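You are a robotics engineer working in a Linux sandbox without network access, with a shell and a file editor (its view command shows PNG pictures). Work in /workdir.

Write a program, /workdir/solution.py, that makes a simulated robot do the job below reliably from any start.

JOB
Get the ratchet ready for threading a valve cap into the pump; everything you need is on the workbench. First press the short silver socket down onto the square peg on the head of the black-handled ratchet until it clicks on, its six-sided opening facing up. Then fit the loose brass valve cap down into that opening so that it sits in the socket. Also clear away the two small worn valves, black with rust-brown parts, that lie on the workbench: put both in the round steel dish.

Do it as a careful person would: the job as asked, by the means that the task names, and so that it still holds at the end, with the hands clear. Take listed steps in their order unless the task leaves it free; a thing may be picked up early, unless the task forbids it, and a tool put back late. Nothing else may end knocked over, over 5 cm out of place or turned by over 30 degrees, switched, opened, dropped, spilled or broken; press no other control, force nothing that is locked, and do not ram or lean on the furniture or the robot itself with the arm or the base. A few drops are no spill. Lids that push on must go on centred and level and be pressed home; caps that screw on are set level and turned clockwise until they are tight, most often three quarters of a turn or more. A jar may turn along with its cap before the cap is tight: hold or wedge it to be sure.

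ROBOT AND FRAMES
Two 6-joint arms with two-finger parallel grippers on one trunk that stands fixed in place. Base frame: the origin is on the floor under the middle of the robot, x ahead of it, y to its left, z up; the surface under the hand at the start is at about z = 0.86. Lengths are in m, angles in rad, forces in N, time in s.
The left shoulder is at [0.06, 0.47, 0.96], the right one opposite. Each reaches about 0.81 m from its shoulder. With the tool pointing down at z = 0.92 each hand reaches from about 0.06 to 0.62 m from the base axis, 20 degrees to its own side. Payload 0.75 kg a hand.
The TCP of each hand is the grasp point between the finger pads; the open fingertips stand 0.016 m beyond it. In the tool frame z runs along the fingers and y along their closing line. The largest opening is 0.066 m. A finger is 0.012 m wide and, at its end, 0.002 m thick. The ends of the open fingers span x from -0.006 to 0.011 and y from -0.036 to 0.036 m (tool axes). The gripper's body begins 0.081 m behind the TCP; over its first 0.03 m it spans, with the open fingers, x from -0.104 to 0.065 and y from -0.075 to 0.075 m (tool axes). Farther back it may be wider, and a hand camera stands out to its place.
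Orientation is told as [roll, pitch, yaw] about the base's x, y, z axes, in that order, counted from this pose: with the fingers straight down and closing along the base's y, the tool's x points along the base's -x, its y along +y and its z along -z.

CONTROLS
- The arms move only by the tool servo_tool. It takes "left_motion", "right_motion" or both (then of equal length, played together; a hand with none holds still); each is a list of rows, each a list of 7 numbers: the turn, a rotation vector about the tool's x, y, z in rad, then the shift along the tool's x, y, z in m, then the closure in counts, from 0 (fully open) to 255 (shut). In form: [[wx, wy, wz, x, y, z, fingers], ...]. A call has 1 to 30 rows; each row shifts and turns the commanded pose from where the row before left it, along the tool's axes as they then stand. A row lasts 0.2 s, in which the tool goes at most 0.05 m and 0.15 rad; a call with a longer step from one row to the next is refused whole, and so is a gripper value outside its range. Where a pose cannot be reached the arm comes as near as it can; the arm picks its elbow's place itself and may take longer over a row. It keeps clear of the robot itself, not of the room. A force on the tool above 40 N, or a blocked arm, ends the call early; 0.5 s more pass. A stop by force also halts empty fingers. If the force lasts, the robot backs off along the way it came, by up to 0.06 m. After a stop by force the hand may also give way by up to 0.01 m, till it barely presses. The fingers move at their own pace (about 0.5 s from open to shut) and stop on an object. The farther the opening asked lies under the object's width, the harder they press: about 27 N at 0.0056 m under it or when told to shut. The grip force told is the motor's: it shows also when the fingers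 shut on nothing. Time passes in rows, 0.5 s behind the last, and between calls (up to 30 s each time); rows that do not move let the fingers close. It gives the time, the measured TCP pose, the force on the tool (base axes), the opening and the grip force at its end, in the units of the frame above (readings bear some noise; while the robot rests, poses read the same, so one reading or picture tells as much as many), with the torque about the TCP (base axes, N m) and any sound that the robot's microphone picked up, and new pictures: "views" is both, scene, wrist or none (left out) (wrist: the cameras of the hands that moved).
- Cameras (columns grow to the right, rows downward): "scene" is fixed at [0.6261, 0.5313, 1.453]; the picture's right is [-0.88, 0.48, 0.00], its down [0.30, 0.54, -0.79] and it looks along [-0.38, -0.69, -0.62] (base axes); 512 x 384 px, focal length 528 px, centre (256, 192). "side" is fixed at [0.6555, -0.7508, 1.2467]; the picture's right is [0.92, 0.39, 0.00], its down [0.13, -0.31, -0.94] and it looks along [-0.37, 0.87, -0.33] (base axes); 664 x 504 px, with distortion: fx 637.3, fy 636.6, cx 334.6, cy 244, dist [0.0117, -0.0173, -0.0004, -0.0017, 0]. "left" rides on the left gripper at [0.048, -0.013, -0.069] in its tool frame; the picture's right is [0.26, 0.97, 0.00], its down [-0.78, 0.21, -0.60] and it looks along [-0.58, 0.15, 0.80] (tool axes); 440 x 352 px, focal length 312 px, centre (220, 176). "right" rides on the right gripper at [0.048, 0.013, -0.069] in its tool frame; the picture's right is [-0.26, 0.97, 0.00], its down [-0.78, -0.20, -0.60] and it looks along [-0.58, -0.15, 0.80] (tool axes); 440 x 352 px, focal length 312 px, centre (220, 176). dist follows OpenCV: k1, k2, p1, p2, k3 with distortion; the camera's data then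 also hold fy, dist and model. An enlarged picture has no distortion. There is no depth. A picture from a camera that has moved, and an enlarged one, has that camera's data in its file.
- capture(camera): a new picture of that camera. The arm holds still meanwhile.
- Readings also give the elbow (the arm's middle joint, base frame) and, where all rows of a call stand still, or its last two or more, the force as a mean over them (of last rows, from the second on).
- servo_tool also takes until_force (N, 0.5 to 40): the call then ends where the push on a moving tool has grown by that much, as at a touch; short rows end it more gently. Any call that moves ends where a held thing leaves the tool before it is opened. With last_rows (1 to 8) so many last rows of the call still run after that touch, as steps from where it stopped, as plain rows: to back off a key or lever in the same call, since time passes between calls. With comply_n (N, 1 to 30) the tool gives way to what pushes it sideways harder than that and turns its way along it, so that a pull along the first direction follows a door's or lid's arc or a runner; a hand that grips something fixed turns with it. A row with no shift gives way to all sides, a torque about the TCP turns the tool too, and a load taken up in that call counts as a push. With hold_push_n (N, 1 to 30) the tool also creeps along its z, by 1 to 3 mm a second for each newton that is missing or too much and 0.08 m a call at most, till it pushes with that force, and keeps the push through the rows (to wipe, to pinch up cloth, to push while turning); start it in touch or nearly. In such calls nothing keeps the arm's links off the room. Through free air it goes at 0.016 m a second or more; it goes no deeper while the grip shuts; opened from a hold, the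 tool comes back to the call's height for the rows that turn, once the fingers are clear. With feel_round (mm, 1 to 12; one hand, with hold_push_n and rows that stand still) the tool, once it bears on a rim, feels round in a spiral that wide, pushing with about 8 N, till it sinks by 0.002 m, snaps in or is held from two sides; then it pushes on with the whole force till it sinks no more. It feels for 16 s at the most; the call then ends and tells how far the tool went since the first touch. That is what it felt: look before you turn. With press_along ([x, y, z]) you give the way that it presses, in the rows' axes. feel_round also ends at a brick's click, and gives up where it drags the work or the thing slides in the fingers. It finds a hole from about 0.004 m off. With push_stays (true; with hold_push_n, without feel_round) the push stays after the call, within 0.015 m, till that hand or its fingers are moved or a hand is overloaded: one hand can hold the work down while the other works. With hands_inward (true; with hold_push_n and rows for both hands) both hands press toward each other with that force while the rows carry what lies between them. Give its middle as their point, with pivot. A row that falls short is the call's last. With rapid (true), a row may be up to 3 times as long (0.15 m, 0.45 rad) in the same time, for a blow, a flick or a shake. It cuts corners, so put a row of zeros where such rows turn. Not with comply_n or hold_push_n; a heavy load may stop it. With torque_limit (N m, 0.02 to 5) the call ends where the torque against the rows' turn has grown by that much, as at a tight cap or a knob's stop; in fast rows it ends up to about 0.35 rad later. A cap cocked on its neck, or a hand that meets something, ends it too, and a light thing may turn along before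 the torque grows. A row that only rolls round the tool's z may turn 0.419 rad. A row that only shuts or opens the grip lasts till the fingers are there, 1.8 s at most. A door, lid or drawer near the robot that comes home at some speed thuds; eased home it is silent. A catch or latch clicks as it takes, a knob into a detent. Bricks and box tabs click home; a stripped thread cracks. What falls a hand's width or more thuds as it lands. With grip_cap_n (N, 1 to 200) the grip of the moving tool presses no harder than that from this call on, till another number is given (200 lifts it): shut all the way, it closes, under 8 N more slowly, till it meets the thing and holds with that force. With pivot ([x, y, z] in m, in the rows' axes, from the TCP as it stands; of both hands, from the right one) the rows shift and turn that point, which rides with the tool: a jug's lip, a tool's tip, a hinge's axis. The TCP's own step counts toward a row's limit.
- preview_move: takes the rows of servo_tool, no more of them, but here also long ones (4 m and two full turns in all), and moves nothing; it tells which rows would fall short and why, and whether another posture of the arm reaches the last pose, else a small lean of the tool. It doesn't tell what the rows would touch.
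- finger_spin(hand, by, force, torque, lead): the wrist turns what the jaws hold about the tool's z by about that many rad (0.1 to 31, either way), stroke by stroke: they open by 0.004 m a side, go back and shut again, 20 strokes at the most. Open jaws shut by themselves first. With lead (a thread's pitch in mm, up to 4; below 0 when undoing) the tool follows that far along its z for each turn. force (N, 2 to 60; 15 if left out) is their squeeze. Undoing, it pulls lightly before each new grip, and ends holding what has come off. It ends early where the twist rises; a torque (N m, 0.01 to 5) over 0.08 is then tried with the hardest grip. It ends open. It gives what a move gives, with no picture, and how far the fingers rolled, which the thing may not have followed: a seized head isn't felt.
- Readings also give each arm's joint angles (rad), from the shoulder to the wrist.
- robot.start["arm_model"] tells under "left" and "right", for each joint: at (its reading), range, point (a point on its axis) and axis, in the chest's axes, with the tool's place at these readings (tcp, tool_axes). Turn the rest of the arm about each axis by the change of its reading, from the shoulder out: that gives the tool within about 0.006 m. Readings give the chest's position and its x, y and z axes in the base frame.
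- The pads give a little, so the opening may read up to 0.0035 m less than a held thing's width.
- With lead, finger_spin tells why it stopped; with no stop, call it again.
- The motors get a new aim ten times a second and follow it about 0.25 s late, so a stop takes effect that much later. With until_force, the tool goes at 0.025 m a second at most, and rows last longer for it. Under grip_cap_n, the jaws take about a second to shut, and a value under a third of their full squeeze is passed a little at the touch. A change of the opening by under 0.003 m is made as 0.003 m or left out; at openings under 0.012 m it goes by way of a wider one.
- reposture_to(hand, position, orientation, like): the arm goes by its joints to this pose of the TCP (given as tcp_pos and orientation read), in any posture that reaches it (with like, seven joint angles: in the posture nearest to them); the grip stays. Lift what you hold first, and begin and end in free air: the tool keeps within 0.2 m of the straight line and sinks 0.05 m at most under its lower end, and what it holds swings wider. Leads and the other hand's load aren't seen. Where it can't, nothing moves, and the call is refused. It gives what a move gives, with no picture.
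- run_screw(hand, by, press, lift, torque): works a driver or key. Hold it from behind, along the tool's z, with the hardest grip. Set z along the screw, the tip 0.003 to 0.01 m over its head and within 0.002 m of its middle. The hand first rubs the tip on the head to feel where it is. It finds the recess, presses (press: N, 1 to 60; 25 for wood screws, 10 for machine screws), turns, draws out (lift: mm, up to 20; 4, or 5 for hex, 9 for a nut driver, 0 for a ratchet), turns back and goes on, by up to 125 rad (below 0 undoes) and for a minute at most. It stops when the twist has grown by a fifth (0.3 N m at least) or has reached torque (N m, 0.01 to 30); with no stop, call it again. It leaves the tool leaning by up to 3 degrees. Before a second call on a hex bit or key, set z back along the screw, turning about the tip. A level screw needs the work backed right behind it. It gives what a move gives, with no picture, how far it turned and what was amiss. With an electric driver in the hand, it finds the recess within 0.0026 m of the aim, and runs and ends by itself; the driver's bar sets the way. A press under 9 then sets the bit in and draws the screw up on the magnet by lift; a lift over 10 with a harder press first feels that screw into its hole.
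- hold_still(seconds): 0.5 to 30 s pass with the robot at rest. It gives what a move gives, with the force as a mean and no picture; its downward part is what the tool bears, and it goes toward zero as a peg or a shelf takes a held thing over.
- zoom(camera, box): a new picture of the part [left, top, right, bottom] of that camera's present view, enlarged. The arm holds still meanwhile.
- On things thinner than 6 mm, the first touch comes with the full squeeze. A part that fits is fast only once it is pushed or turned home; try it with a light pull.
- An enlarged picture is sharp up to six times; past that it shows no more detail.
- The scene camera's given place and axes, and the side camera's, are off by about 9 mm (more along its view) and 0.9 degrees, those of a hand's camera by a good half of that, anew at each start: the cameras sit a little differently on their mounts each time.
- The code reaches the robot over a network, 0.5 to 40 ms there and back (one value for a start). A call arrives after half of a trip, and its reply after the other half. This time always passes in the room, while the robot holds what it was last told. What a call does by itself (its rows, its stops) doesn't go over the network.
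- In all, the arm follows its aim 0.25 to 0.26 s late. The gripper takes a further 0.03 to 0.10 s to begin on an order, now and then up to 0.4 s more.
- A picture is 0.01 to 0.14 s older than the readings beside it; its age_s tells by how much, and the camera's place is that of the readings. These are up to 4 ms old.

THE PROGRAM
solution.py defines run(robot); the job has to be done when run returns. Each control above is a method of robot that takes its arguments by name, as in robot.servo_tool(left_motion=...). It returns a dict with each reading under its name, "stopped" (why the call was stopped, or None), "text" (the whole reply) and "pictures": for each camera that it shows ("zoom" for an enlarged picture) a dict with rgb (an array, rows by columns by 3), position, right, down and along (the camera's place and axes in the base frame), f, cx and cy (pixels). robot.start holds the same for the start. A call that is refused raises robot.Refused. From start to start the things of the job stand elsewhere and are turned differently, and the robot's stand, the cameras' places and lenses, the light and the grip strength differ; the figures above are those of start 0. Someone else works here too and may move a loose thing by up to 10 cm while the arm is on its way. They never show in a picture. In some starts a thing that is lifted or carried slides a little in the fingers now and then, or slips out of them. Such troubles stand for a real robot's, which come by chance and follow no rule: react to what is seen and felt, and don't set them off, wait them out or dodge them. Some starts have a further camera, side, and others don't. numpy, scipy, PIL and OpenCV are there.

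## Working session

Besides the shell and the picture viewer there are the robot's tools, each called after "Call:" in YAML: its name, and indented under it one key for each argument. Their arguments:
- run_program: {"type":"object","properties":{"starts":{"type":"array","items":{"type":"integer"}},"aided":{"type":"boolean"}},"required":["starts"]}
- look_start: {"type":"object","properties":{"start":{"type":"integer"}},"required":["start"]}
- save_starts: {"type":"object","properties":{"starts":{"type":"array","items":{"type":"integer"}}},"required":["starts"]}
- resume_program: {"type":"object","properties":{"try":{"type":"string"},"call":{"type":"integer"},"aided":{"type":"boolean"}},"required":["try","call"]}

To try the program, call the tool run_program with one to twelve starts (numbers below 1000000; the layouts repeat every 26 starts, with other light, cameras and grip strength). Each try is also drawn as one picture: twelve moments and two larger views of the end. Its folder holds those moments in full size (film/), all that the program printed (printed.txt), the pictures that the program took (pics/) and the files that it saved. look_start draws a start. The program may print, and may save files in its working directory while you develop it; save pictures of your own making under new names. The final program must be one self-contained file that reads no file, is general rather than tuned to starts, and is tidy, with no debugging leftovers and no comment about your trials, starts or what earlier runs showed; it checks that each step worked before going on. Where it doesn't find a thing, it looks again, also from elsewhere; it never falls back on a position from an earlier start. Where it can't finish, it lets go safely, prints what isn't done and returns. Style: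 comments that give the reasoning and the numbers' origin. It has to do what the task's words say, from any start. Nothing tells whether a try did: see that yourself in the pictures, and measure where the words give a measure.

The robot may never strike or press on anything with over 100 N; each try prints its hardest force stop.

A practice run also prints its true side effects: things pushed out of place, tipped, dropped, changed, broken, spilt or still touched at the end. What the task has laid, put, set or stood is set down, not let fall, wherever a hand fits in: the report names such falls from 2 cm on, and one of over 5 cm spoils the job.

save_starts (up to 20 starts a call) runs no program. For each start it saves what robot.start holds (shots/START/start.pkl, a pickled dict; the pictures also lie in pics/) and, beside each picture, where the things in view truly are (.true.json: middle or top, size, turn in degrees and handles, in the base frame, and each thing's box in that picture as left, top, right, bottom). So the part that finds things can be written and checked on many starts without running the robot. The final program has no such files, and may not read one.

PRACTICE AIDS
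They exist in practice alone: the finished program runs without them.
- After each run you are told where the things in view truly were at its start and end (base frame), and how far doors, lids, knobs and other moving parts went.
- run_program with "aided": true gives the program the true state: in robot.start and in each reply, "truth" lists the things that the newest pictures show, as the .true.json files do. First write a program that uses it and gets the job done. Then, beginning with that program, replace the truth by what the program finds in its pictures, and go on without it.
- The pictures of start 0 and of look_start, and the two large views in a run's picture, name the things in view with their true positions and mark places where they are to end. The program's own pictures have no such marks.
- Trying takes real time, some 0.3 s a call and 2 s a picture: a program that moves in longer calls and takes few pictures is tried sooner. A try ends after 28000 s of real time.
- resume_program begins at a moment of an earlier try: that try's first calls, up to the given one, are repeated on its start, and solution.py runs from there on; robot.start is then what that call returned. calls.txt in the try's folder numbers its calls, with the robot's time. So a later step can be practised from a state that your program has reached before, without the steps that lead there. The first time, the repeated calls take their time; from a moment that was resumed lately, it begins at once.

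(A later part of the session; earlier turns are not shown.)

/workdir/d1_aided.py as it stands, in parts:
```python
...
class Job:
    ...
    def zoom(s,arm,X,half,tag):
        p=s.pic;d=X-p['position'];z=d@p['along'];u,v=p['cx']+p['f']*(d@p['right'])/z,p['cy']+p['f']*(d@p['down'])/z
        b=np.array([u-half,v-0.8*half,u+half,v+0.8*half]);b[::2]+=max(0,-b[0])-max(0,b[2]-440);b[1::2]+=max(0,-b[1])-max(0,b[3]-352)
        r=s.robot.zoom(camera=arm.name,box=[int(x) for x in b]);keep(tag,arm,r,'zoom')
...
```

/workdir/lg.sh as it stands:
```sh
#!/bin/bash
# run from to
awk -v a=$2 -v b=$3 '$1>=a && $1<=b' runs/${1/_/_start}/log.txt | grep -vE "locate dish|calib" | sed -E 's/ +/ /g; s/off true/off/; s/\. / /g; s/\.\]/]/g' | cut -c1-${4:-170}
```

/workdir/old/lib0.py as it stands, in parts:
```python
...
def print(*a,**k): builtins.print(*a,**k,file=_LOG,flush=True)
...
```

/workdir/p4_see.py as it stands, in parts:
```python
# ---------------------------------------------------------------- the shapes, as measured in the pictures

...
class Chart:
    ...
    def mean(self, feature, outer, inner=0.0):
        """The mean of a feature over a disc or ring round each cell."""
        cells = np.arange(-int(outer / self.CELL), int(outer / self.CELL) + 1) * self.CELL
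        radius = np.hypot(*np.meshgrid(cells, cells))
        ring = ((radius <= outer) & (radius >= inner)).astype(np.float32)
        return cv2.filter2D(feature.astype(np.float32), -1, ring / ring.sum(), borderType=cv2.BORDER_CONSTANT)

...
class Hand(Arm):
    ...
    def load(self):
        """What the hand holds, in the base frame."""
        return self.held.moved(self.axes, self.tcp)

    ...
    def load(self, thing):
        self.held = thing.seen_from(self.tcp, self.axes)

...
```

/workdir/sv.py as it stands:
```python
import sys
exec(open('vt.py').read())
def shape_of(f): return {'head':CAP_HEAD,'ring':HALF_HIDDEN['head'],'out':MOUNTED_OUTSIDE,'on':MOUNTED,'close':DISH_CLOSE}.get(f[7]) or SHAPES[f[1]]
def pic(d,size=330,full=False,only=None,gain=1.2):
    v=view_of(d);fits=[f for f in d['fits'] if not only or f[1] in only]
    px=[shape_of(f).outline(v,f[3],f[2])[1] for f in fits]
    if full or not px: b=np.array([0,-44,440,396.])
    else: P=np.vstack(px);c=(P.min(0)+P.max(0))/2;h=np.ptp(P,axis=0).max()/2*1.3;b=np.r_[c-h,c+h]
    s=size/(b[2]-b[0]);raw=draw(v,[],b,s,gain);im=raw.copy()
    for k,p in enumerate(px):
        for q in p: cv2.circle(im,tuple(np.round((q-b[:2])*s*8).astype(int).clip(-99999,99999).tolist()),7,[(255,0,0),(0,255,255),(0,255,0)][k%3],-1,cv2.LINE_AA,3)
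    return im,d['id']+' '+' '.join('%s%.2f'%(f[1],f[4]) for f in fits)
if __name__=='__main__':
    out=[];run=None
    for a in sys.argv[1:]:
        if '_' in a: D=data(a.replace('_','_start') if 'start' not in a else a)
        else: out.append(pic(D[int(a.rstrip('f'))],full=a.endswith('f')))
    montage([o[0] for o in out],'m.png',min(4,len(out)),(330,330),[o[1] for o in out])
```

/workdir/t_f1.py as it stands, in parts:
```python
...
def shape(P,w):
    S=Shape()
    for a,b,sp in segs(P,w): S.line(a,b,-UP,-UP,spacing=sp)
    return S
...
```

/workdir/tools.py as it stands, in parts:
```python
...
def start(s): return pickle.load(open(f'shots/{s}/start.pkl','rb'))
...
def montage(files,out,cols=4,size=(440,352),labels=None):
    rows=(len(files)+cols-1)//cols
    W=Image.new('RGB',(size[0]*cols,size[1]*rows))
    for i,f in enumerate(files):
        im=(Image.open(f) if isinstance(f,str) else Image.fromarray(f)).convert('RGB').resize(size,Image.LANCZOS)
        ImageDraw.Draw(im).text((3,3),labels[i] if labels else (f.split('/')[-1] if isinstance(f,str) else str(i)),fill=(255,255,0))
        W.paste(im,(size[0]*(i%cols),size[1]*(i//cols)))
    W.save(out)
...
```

```bash
cd /workdir && grep -n "capture" runs/033_start9/calls.txt | sed -n 12,19p; ./lg.sh 033_9 61 80 150; cat > solution.py <<'EOF'
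import pickle, numpy as np
def run(robot):
    out=[robot.capture(camera='left')['pictures']['left']]
    for box in ([110,40,330,216],[147,50,293,167],[176,70,264,140]):
        r=robot.zoom(camera='left',box=box);p=r['pictures']['zoom'];out.append(p)
        print(r['text'][:200].replace('\n',' '),p['rgb'].shape,p['f'],p['cx'],p['cy'],p['right'],p['along'],r.get('clock'))
    print(out[0]['right'],out[0]['along'])
    pickle.dump(out,open('z.pkl','wb'))
EOF
```

```text
41:41 56.3 s capture
46:46 61.4 s capture
50:50 72.0 s capture
53:53 74.6 s capture
56:56 76.9 s capture
59:59 79.0 s capture
73:73 95.1 s capture
76:76 102.0 s capture
 61 #12 load socket(444,255,15 t4 y42 s0.41) d [-0.4 -0.6 0.6] | off [-0 -4 4] tilt 1
 61 thread 0 [left yaw -57 lean 13 cost 0.0]
 72 #13 load socket(246,-8,46 t20 y-12 s0.66) d [ 0.9 -0.4 -0.2] | off [-7 -7 6] tilt 21
 72 #13 locate peg(301,-16,3 t2 y6 s0.56) d [-9.7 -8.9 9.5] | off [-9 -7 3] tilt None
 75 #14 load socket(261,-8,44 t20 y-22 s0.71) d [0.1 0.1 0.1] | off [-5 -7 9] tilt 20
 75 #14 locate peg(302,-16,8 t2 y7 s0.67) d [1.7 0 4.5] | off [-7 -7 8] tilt None
 77 #15 load socket(320,20,43 t19 y-22 s0.67) d [-0.3 0.1 0 ] | off [-4 -7 10] tilt 18
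 77 #15 locate peg(309,-18,10 t2 y6 s0.00) d [ 8.6 -1.9 7 ] | off [-0 -9 10] tilt None
 79 #16 load socket(300,-9,46 t20 y-22 s0.66) d [ 0.2 0 -0.5] | off [-4 -7 10] tilt 19
 79 #16 trim peg(304,-16,10 t2 y7 s0.00) d [ 2.8 -0.1 5 ] | off [-5 -7 10] tilt None
```

Call:
resume_program:
  try: "033_start9"
  call: 53

```text
start 9: the program ran to its end; ended at 75 s after 4 calls; force stops 0; side effects: socket is still touched; picture: runs/036_start9/film.png
truly, at the start (base frame, m): ratchet wrench drive middle [0.31, -0.008, 0.887], turned to -0.0 degrees (shut 0.0, open 360.0); brass valve cap middle [0.377, 0.239, 0.873], turned 103.0 degrees; wrench socket middle [0.444, 0.261, 0.876], turned -19.0 degrees; worn valve middle [0.351, -0.058, 0.869], turned 100.0 degrees; steel parts dish middle [0.363, -0.315, 0.881], turned 36.0 degrees; worn valve middle [0.352, 0.006, 0.869], turned 0.0 degrees; ratchet wrench reversing dial middle [0.31, -0.008, 0.863], turned to -0.0 degrees (shut 0.0, open 40.0); ratchet wrench middle [0.31, 0.103, 0.874], turned -90.0 degrees; coupler sleeve middle [0.568, 0.168, 1.209], slid to -0.0 (shut 0.0, open 0.005); flat screwdriver middle [0.502, 0.417, 0.87], turned 1.0 degrees; wheel middle [0.543, -0.134, 0.962], turned to -0.0 degrees (shut 0.0, open 360.0); off button middle [0.566, -0.162, 1.194], slid to -0.0 (shut 0.0, open 0.004); on button middle [0.566, -0.162, 1.214], slid to -0.0 (shut 0.0, open 0.004); torque setting grip middle [0.399, 0.509, 0.874], turned to 0.0 degrees (shut 0.0, open 300.0); pressure knob middle [0.639, 0.168, 1.279], turned to 0.0 degrees (shut 0.0, open 330.0); relief valve middle [0.63, 0.011, 1.144], turned 0.0 degrees
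truly, at the end (base frame, m): ratchet wrench drive middle [0.31, -0.008, 0.887], turned to -0.0 degrees (shut 0.0, open 360.0); brass valve cap middle [0.377, 0.239, 0.873], turned 103.0 degrees; wrench socket middle [0.262, 0.002, 0.91], turned -87.0 degrees; worn valve middle [0.351, -0.058, 0.869], turned 100.0 degrees; steel parts dish middle [0.363, -0.315, 0.881], turned 36.0 degrees; worn valve middle [0.352, 0.006, 0.869], turned 0.0 degrees; ratchet wrench reversing dial middle [0.31, -0.008, 0.863], turned to -0.0 degrees (shut 0.0, open 40.0); ratchet wrench middle [0.31, 0.103, 0.874], turned -90.0 degrees; wheel middle [0.543, -0.134, 0.962], turned to -0.0 degrees (shut 0.0, open 360.0); off button middle [0.566, -0.162, 1.194], slid to -0.0 (shut 0.0, open 0.004); on button middle [0.566, -0.162, 1.214], slid to -0.0 (shut 0.0, open 0.004); warning tag middle [0.639, -0.306, 1.099], turned to -0.0 degrees (shut 0.0, open 80.0); relief valve middle [0.63, 0.011, 1.144], turned 0.0 degrees
truly, parts that move: ratchet wrench drive turns from 0 (shut) to 360 (open) degrees: -0 at the start, -0 to -0 on the way, -0 at the end; ratchet wrench reversing dial turns from 0 (shut) to 40 (open) degrees: -0 at the start, -0 to -0 on the way, -0 at the end; coupler sleeve slides from 0 (shut) to 5 (open) mm: -0 at the start, -0 to -0 on the way, -0 at the end; wheel turns from 0 (shut) to 360 (open) degrees: -0 at the start, -0 to -0 on the way, -0 at the end; off button slides from 0 (shut) to 4 (open) mm: -0 at the start, -0 to -0 on the way, -0 at the end; on button slides from 0 (shut) to 4 (open) mm: -0 at the start, -0 to -0 on the way, -0 at the end; torque setting grip turns from 0 (shut) to 300 (open) degrees: 0 at the start, 0 to 0 on the way, 0 at the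 end; pressure knob turns from 0 (shut) to 330 (open) degrees: 0 at the start, 0 to 0 on the way, 0 at the end
2.00 times; it has an f, cx and cy of its own (352, 440, 3) 624.1 220.0 272.0 [0.7967 0.6029 0.0417] [ 0.5795 -0.7426 -0.3358] None
3.01 times; it has an f, cx and cy of its own (352, 440, 3) 938.8 220.0 379.1 [0.7967 0.6029 0.0417] [ 0.5795 -0.7426 -0.3358] None
5.00 times; it has an f, cx and cy of its own (352, 440, 3) 1560.2 220.0 531.0 [0.7967 0.6029 0.0417] [ 0.5795 -0.7426 -0.3358] None
[0.7967 0.6029 0.0417] [ 0.5795 -0.7426 -0.3358]
```

```bash
cd /workdir && python3 -c "
from tools import *
Z=pickle.load(open('runs/036_start9/z.pkl','rb'))
a=cv2.resize(Z[0]['rgb'][50:167,147:293],(440,352),interpolation=cv2.INTER_CUBIC)
montage([Z[0]['rgb'],Z[1]['rgb'],a,Z[2]['rgb']],'m.png',2,(550,440),['capture','zoom2','capture x3','zoom3'])
print([ (z['rgb'].min(2)>=250).mean().round(3) for z in Z],[z.keys() for z in Z[:2]])"
```

```text
[np.float64(0.061), np.float64(0.0), np.float64(0.029), np.float64(0.013)] [dict_keys(['position', 'right', 'down', 'along', 'f', 'cx', 'cy', 'age_s', 'rgb']), dict_keys(['position', 'right', 'down', 'along', 'f', 'cx', 'cy', 'age_s', 'rgb'])]
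```

View /workdir/m.png

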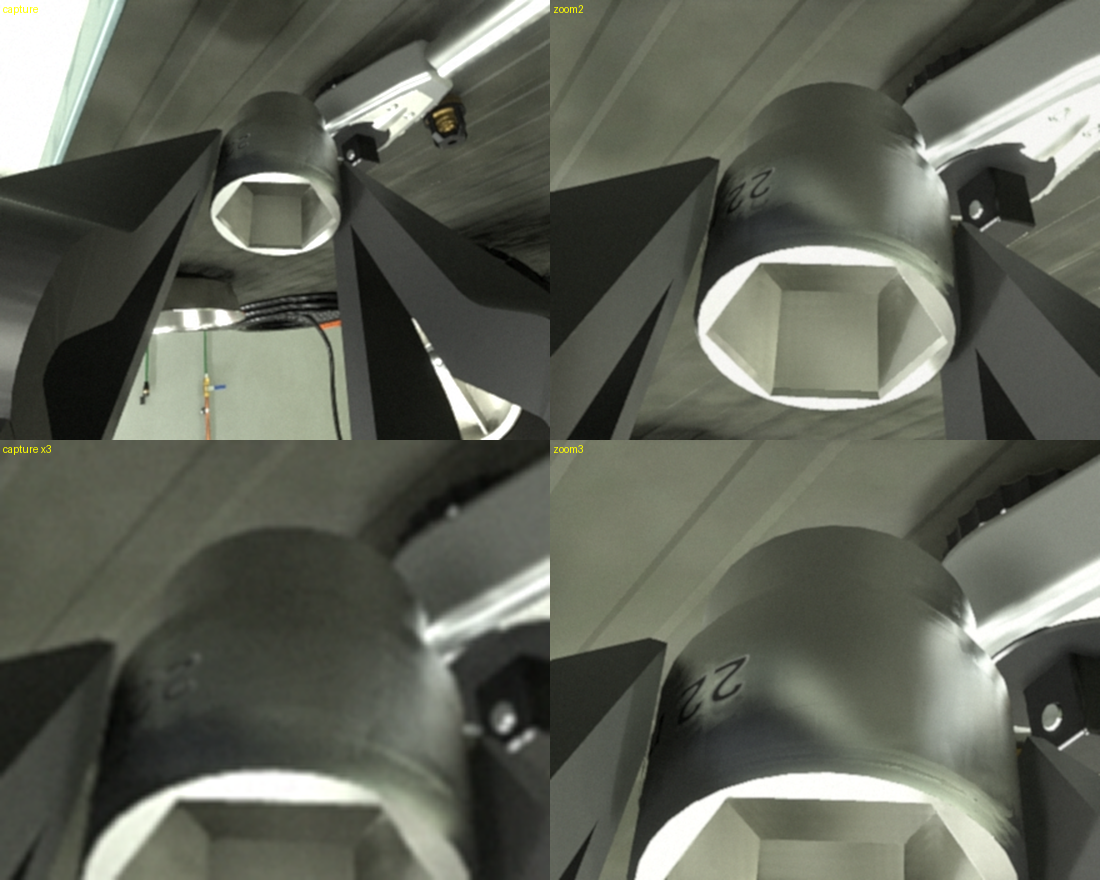

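```bash
cd /workdir && python3 - <<'EOF'
from tools import *
for s in range(26):
    S=start(s) if os.path.exists(f'shots/{s}/start.pkl') else None
    if S: print(s,[(k[0],round(p['f']),p['rgb'].shape[1],'dist' in p) for k,p in S['pictures'].items() if k in('left','right')],end='; ') if s<8 or any('dist' in S['pictures'][k] for k in ('left','right')) else None
EOF
cat > solution.py <<'EOF'
import pickle, numpy as np
def run(robot):
    p=robot.capture(camera='left')['pictures']['left'];out=[p]
    X=np.array([0.444,0.256,0.882]);d=X-p['position'];z=d@p['along'];c=np.array([p['cx']+p['f']*(d@p['right'])/z,p['cy']+p['f']*(d@p['down'])/z])
    for half in (0.045,0.03,0.02):
        h=half*p['f']/z*np.array([1.25,1])
        r=robot.zoom(camera='left',box=[*(c-h).tolist(),*(c+h).tolist()]);out.append(r['pictures']['zoom']);print(r['text'][:90],c-h,c+h,out[-1]['rgb'].shape,out[-1]['f'],out[-1]['cx'],out[-1]['cy'])
    for box in ([-20,-20,100,100],[100,100,200,130],[0,0,440,352]):
        try: r=robot.zoom(camera='left',box=box);q=r['pictures']['zoom'];print(box,q['rgb'].shape,q['f'],q['cx'],q['cy'])
        except robot.Refused as e: print(box,e)
    pickle.dump(out,open('z.pkl','wb'))
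EOF
```

```text
0 [('r', 312, 440, False), ('l', 312, 440, False)]; 1 [('r', 312, 440, False), ('l', 312, 440, False)]; 2 [('r', 312, 440, False), ('l', 312, 440, False)]; 3 [('r', 312, 440, False), ('l', 312, 440, False)]; 4 [('r', 312, 440, False), ('l', 312, 440, False)]; 5 [('r', 312, 440, False), ('l', 312, 440, False)]; 6 [('r', 312, 440, False), ('l', 312, 440, False)]; 7 [('r', 312, 440, False), ('l', 312, 440, False)]; 
```

Call:
resume_program:
  try: "033_start9"
  call: 41

```text
start 9: the program ran to its end; ended at 56 s after 7 calls; force stops 0; side effects: none; picture: runs/037_start9/film.png
truly, at the start (base frame, m): ratchet wrench drive middle [0.31, -0.008, 0.887], turned to -0.0 degrees (shut 0.0, open 360.0); brass valve cap middle [0.377, 0.239, 0.873], turned 103.0 degrees; wrench socket middle [0.444, 0.261, 0.876], turned -19.0 degrees; worn valve middle [0.351, -0.058, 0.869], turned 100.0 degrees; steel parts dish middle [0.363, -0.315, 0.881], turned 36.0 degrees; worn valve middle [0.352, 0.006, 0.869], turned 0.0 degrees; ratchet wrench reversing dial middle [0.31, -0.008, 0.863], turned to -0.0 degrees (shut 0.0, open 40.0); ratchet wrench middle [0.31, 0.103, 0.874], turned -90.0 degrees; coupler sleeve middle [0.568, 0.168, 1.209], slid to -0.0 (shut 0.0, open 0.005); flat screwdriver middle [0.502, 0.417, 0.87], turned 1.0 degrees; wheel middle [0.543, -0.134, 0.962], turned to -0.0 degrees (shut 0.0, open 360.0); off button middle [0.566, -0.162, 1.194], slid to -0.0 (shut 0.0, open 0.004); on button middle [0.566, -0.162, 1.214], slid to -0.0 (shut 0.0, open 0.004); torque setting grip middle [0.399, 0.509, 0.874], turned to 0.0 degrees (shut 0.0, open 300.0); pressure knob middle [0.639, 0.168, 1.279], turned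 to 0.0 degrees (shut 0.0, open 330.0); relief valve middle [0.63, 0.011, 1.144], turned 0.0 degrees
truly, at the end (base frame, m): ratchet wrench drive middle [0.31, -0.008, 0.887], turned to -0.0 degrees (shut 0.0, open 360.0); brass valve cap middle [0.377, 0.239, 0.873], turned 103.0 degrees; wrench socket middle [0.444, 0.261, 0.876], turned -19.0 degrees; worn valve middle [0.351, -0.058, 0.869], turned 100.0 degrees; steel parts dish middle [0.363, -0.315, 0.881], turned 36.0 degrees; worn valve middle [0.352, 0.006, 0.869], turned 0.0 degrees; flat screwdriver middle [0.502, 0.417, 0.87], turned 1.0 degrees; ratchet wrench middle [0.31, 0.103, 0.874], turned -90.0 degrees; torque setting grip middle [0.399, 0.509, 0.874], turned to 0.0 degrees (shut 0.0, open 300.0); torque wrench middle [0.575, 0.5, 0.874], turned -3.0 degrees; ratchet wrench reversing dial middle [0.31, -0.008, 0.863], turned to -0.0 degrees (shut 0.0, open 40.0); long-nose pliers middle [0.403, 0.587, 0.866], turned 8.0 degrees; off button middle [0.566, -0.162, 1.194], slid to -0.0 (shut 0.0, open 0.004); on button middle [0.566, -0.162, 1.214], slid to -0.0 (shut 0.0, open 0.004); torque wrench reversing dial middle [0.685, 0.494, 0.863], turned to 0.0 degrees (shut 0.0, open 40.0); coupler sleeve middle [0.568, 0.168, 1.209], slid to -0.0 (shut 0.0, open 0.005)
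truly, parts that move: ratchet wrench drive turns from 0 (shut) to 360 (open) degrees: -0 at the start, -0 to -0 on the way, -0 at the end; ratchet wrench reversing dial turns from 0 (shut) to 40 (open) degrees: -0 at the start, -0 to -0 on the way, -0 at the end; coupler sleeve slides from 0 (shut) to 5 (open) mm: -0 at the start, -0 to -0 on the way, -0 at the end; wheel turns from 0 (shut) to 360 (open) degrees: -0 at the start, -0 to -0 on the way, -0 at the end; off button slides from 0 (shut) to 4 (open) mm: -0 at the start, -0 to -0 on the way, -0 at the end; on button slides from 0 (shut) to 4 (open) mm: -0 at the start, -0 to -0 on the way, -0 at the end; torque setting grip turns from 0 (shut) to 300 (open) degrees: 0 at the start, 0 to 0 on the way, 0 at the end; pressure knob turns from 0 (shut) to 330 (open) degrees: 0 at the start, 0 to 0 on the way, 0 at the end
1.20 times; it has an f, cx and cy of its own [43.74414916  5.23340226] [409.76376406 298.04909418] (352, 440, 3) 375.0 211.9 205.3
1.80 times; it has an f, cx and cy of its own [104.74741831  54.03601758] [348.76049491 249.24647886] (352, 440, 3) 562.5 207.8 220.0
2.70 times; it has an f, cx and cy of its own [145.41626441  86.57109446] [308.09164881 216.71140198] (352, 440, 3) 843.9 201.7 241.9
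[-20, -20, 100, 100] -20 is not a number from 0 to 440
[100, 100, 200, 130] (352, 440, 3) 1373.0 528.0 444.4
[0, 0, 440, 352] (352, 440, 3) 312.0 220.0 176.0
```

```bash
cd /workdir && python3 -c "
from tools import *
Z=pickle.load(open('runs/037_start9/z.pkl','rb'))
montage([z['rgb'] for z in Z],'m.png',4,(380,304),['capture','45','30','20'])"
```

```text
(no output)
```

View /workdir/m.png

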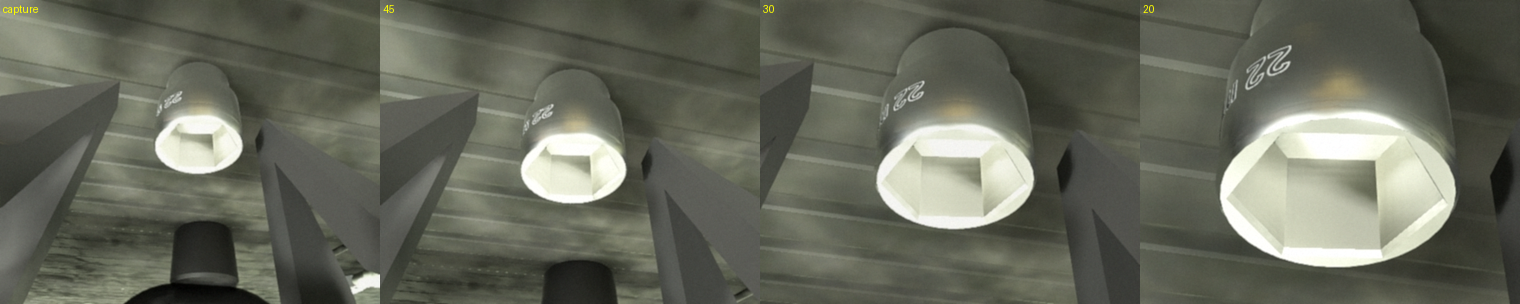

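```bash
cd /workdir && python3 sv.py 033_9 13f 14f 15f 16f 033_10 11f 12f 13f 14f 033_13 55f 56f 57f 58f; ./lg.sh 033_10 55 80 120
```

```text
 55 #10 locate socket(468,252,3 t2 y43 s0.61) d [-0.9 0.7 -0.7] | off [ 3 -4 3] tilt 0
 56 opening 0.0279
 59 #11 load socket(467,251,11 t5 y34 s0.48) d [ 0.2 -1.5 -1.1] | off [ 4 -5 2] tilt 1
 59 thread 0 [left yaw -89 lean 10 cost 0.6]
 69 #12 load socket(300,8,59 t23 y-28 s0.72) d [ 0.5 0.1 -0.2] | off [-4 -8 4] tilt 22
 69 #12 locate peg(356,-17,5 t2 y9 s0.75) d [-3.7 -0.2 -0.9] | off [-5 -8 5] tilt None
 71 #13 load socket(316,-4,47 t22 y-20 s0.70) d [-0.2 -0.1 -0.4] | off [-4 -8 4] tilt 21
 71 #13 locate peg(356,-17,5 t1 y7 s0.71) d [ 0.2 0.5 -0.6] | off [-4 -8 5] tilt None
 74 #14 load socket(381,7,47 t22 y-20 s0.64) d [-0.2 0 0.3] | off [-3 -8 4] tilt 20
 74 #14 locate peg(358,-16,6 t2 y8 s0.77) d [1.8 1 0.9] | off [-2 -8 6] tilt None
 76 #15 load socket(354,-11,49 t21 y-22 s0.66) d [-0.3 0.4 -0.3] | off [-3 -8 4] tilt 20
 76 #15 trim peg(357,-17,5 t2 y7 s0.55) d [-0.4 -0.2 -0.2] | off [-4 -8 5] tilt None
 80 hover -5.3 -1.5 2.1 | true -6 -1 3 tilt 20 yaw -0 ERR peg (1.2 0.8 -1.4) (1.2 0.4 -0.8) (0.1 -1.3 -2.3) (0.6 -0.5 -1
```

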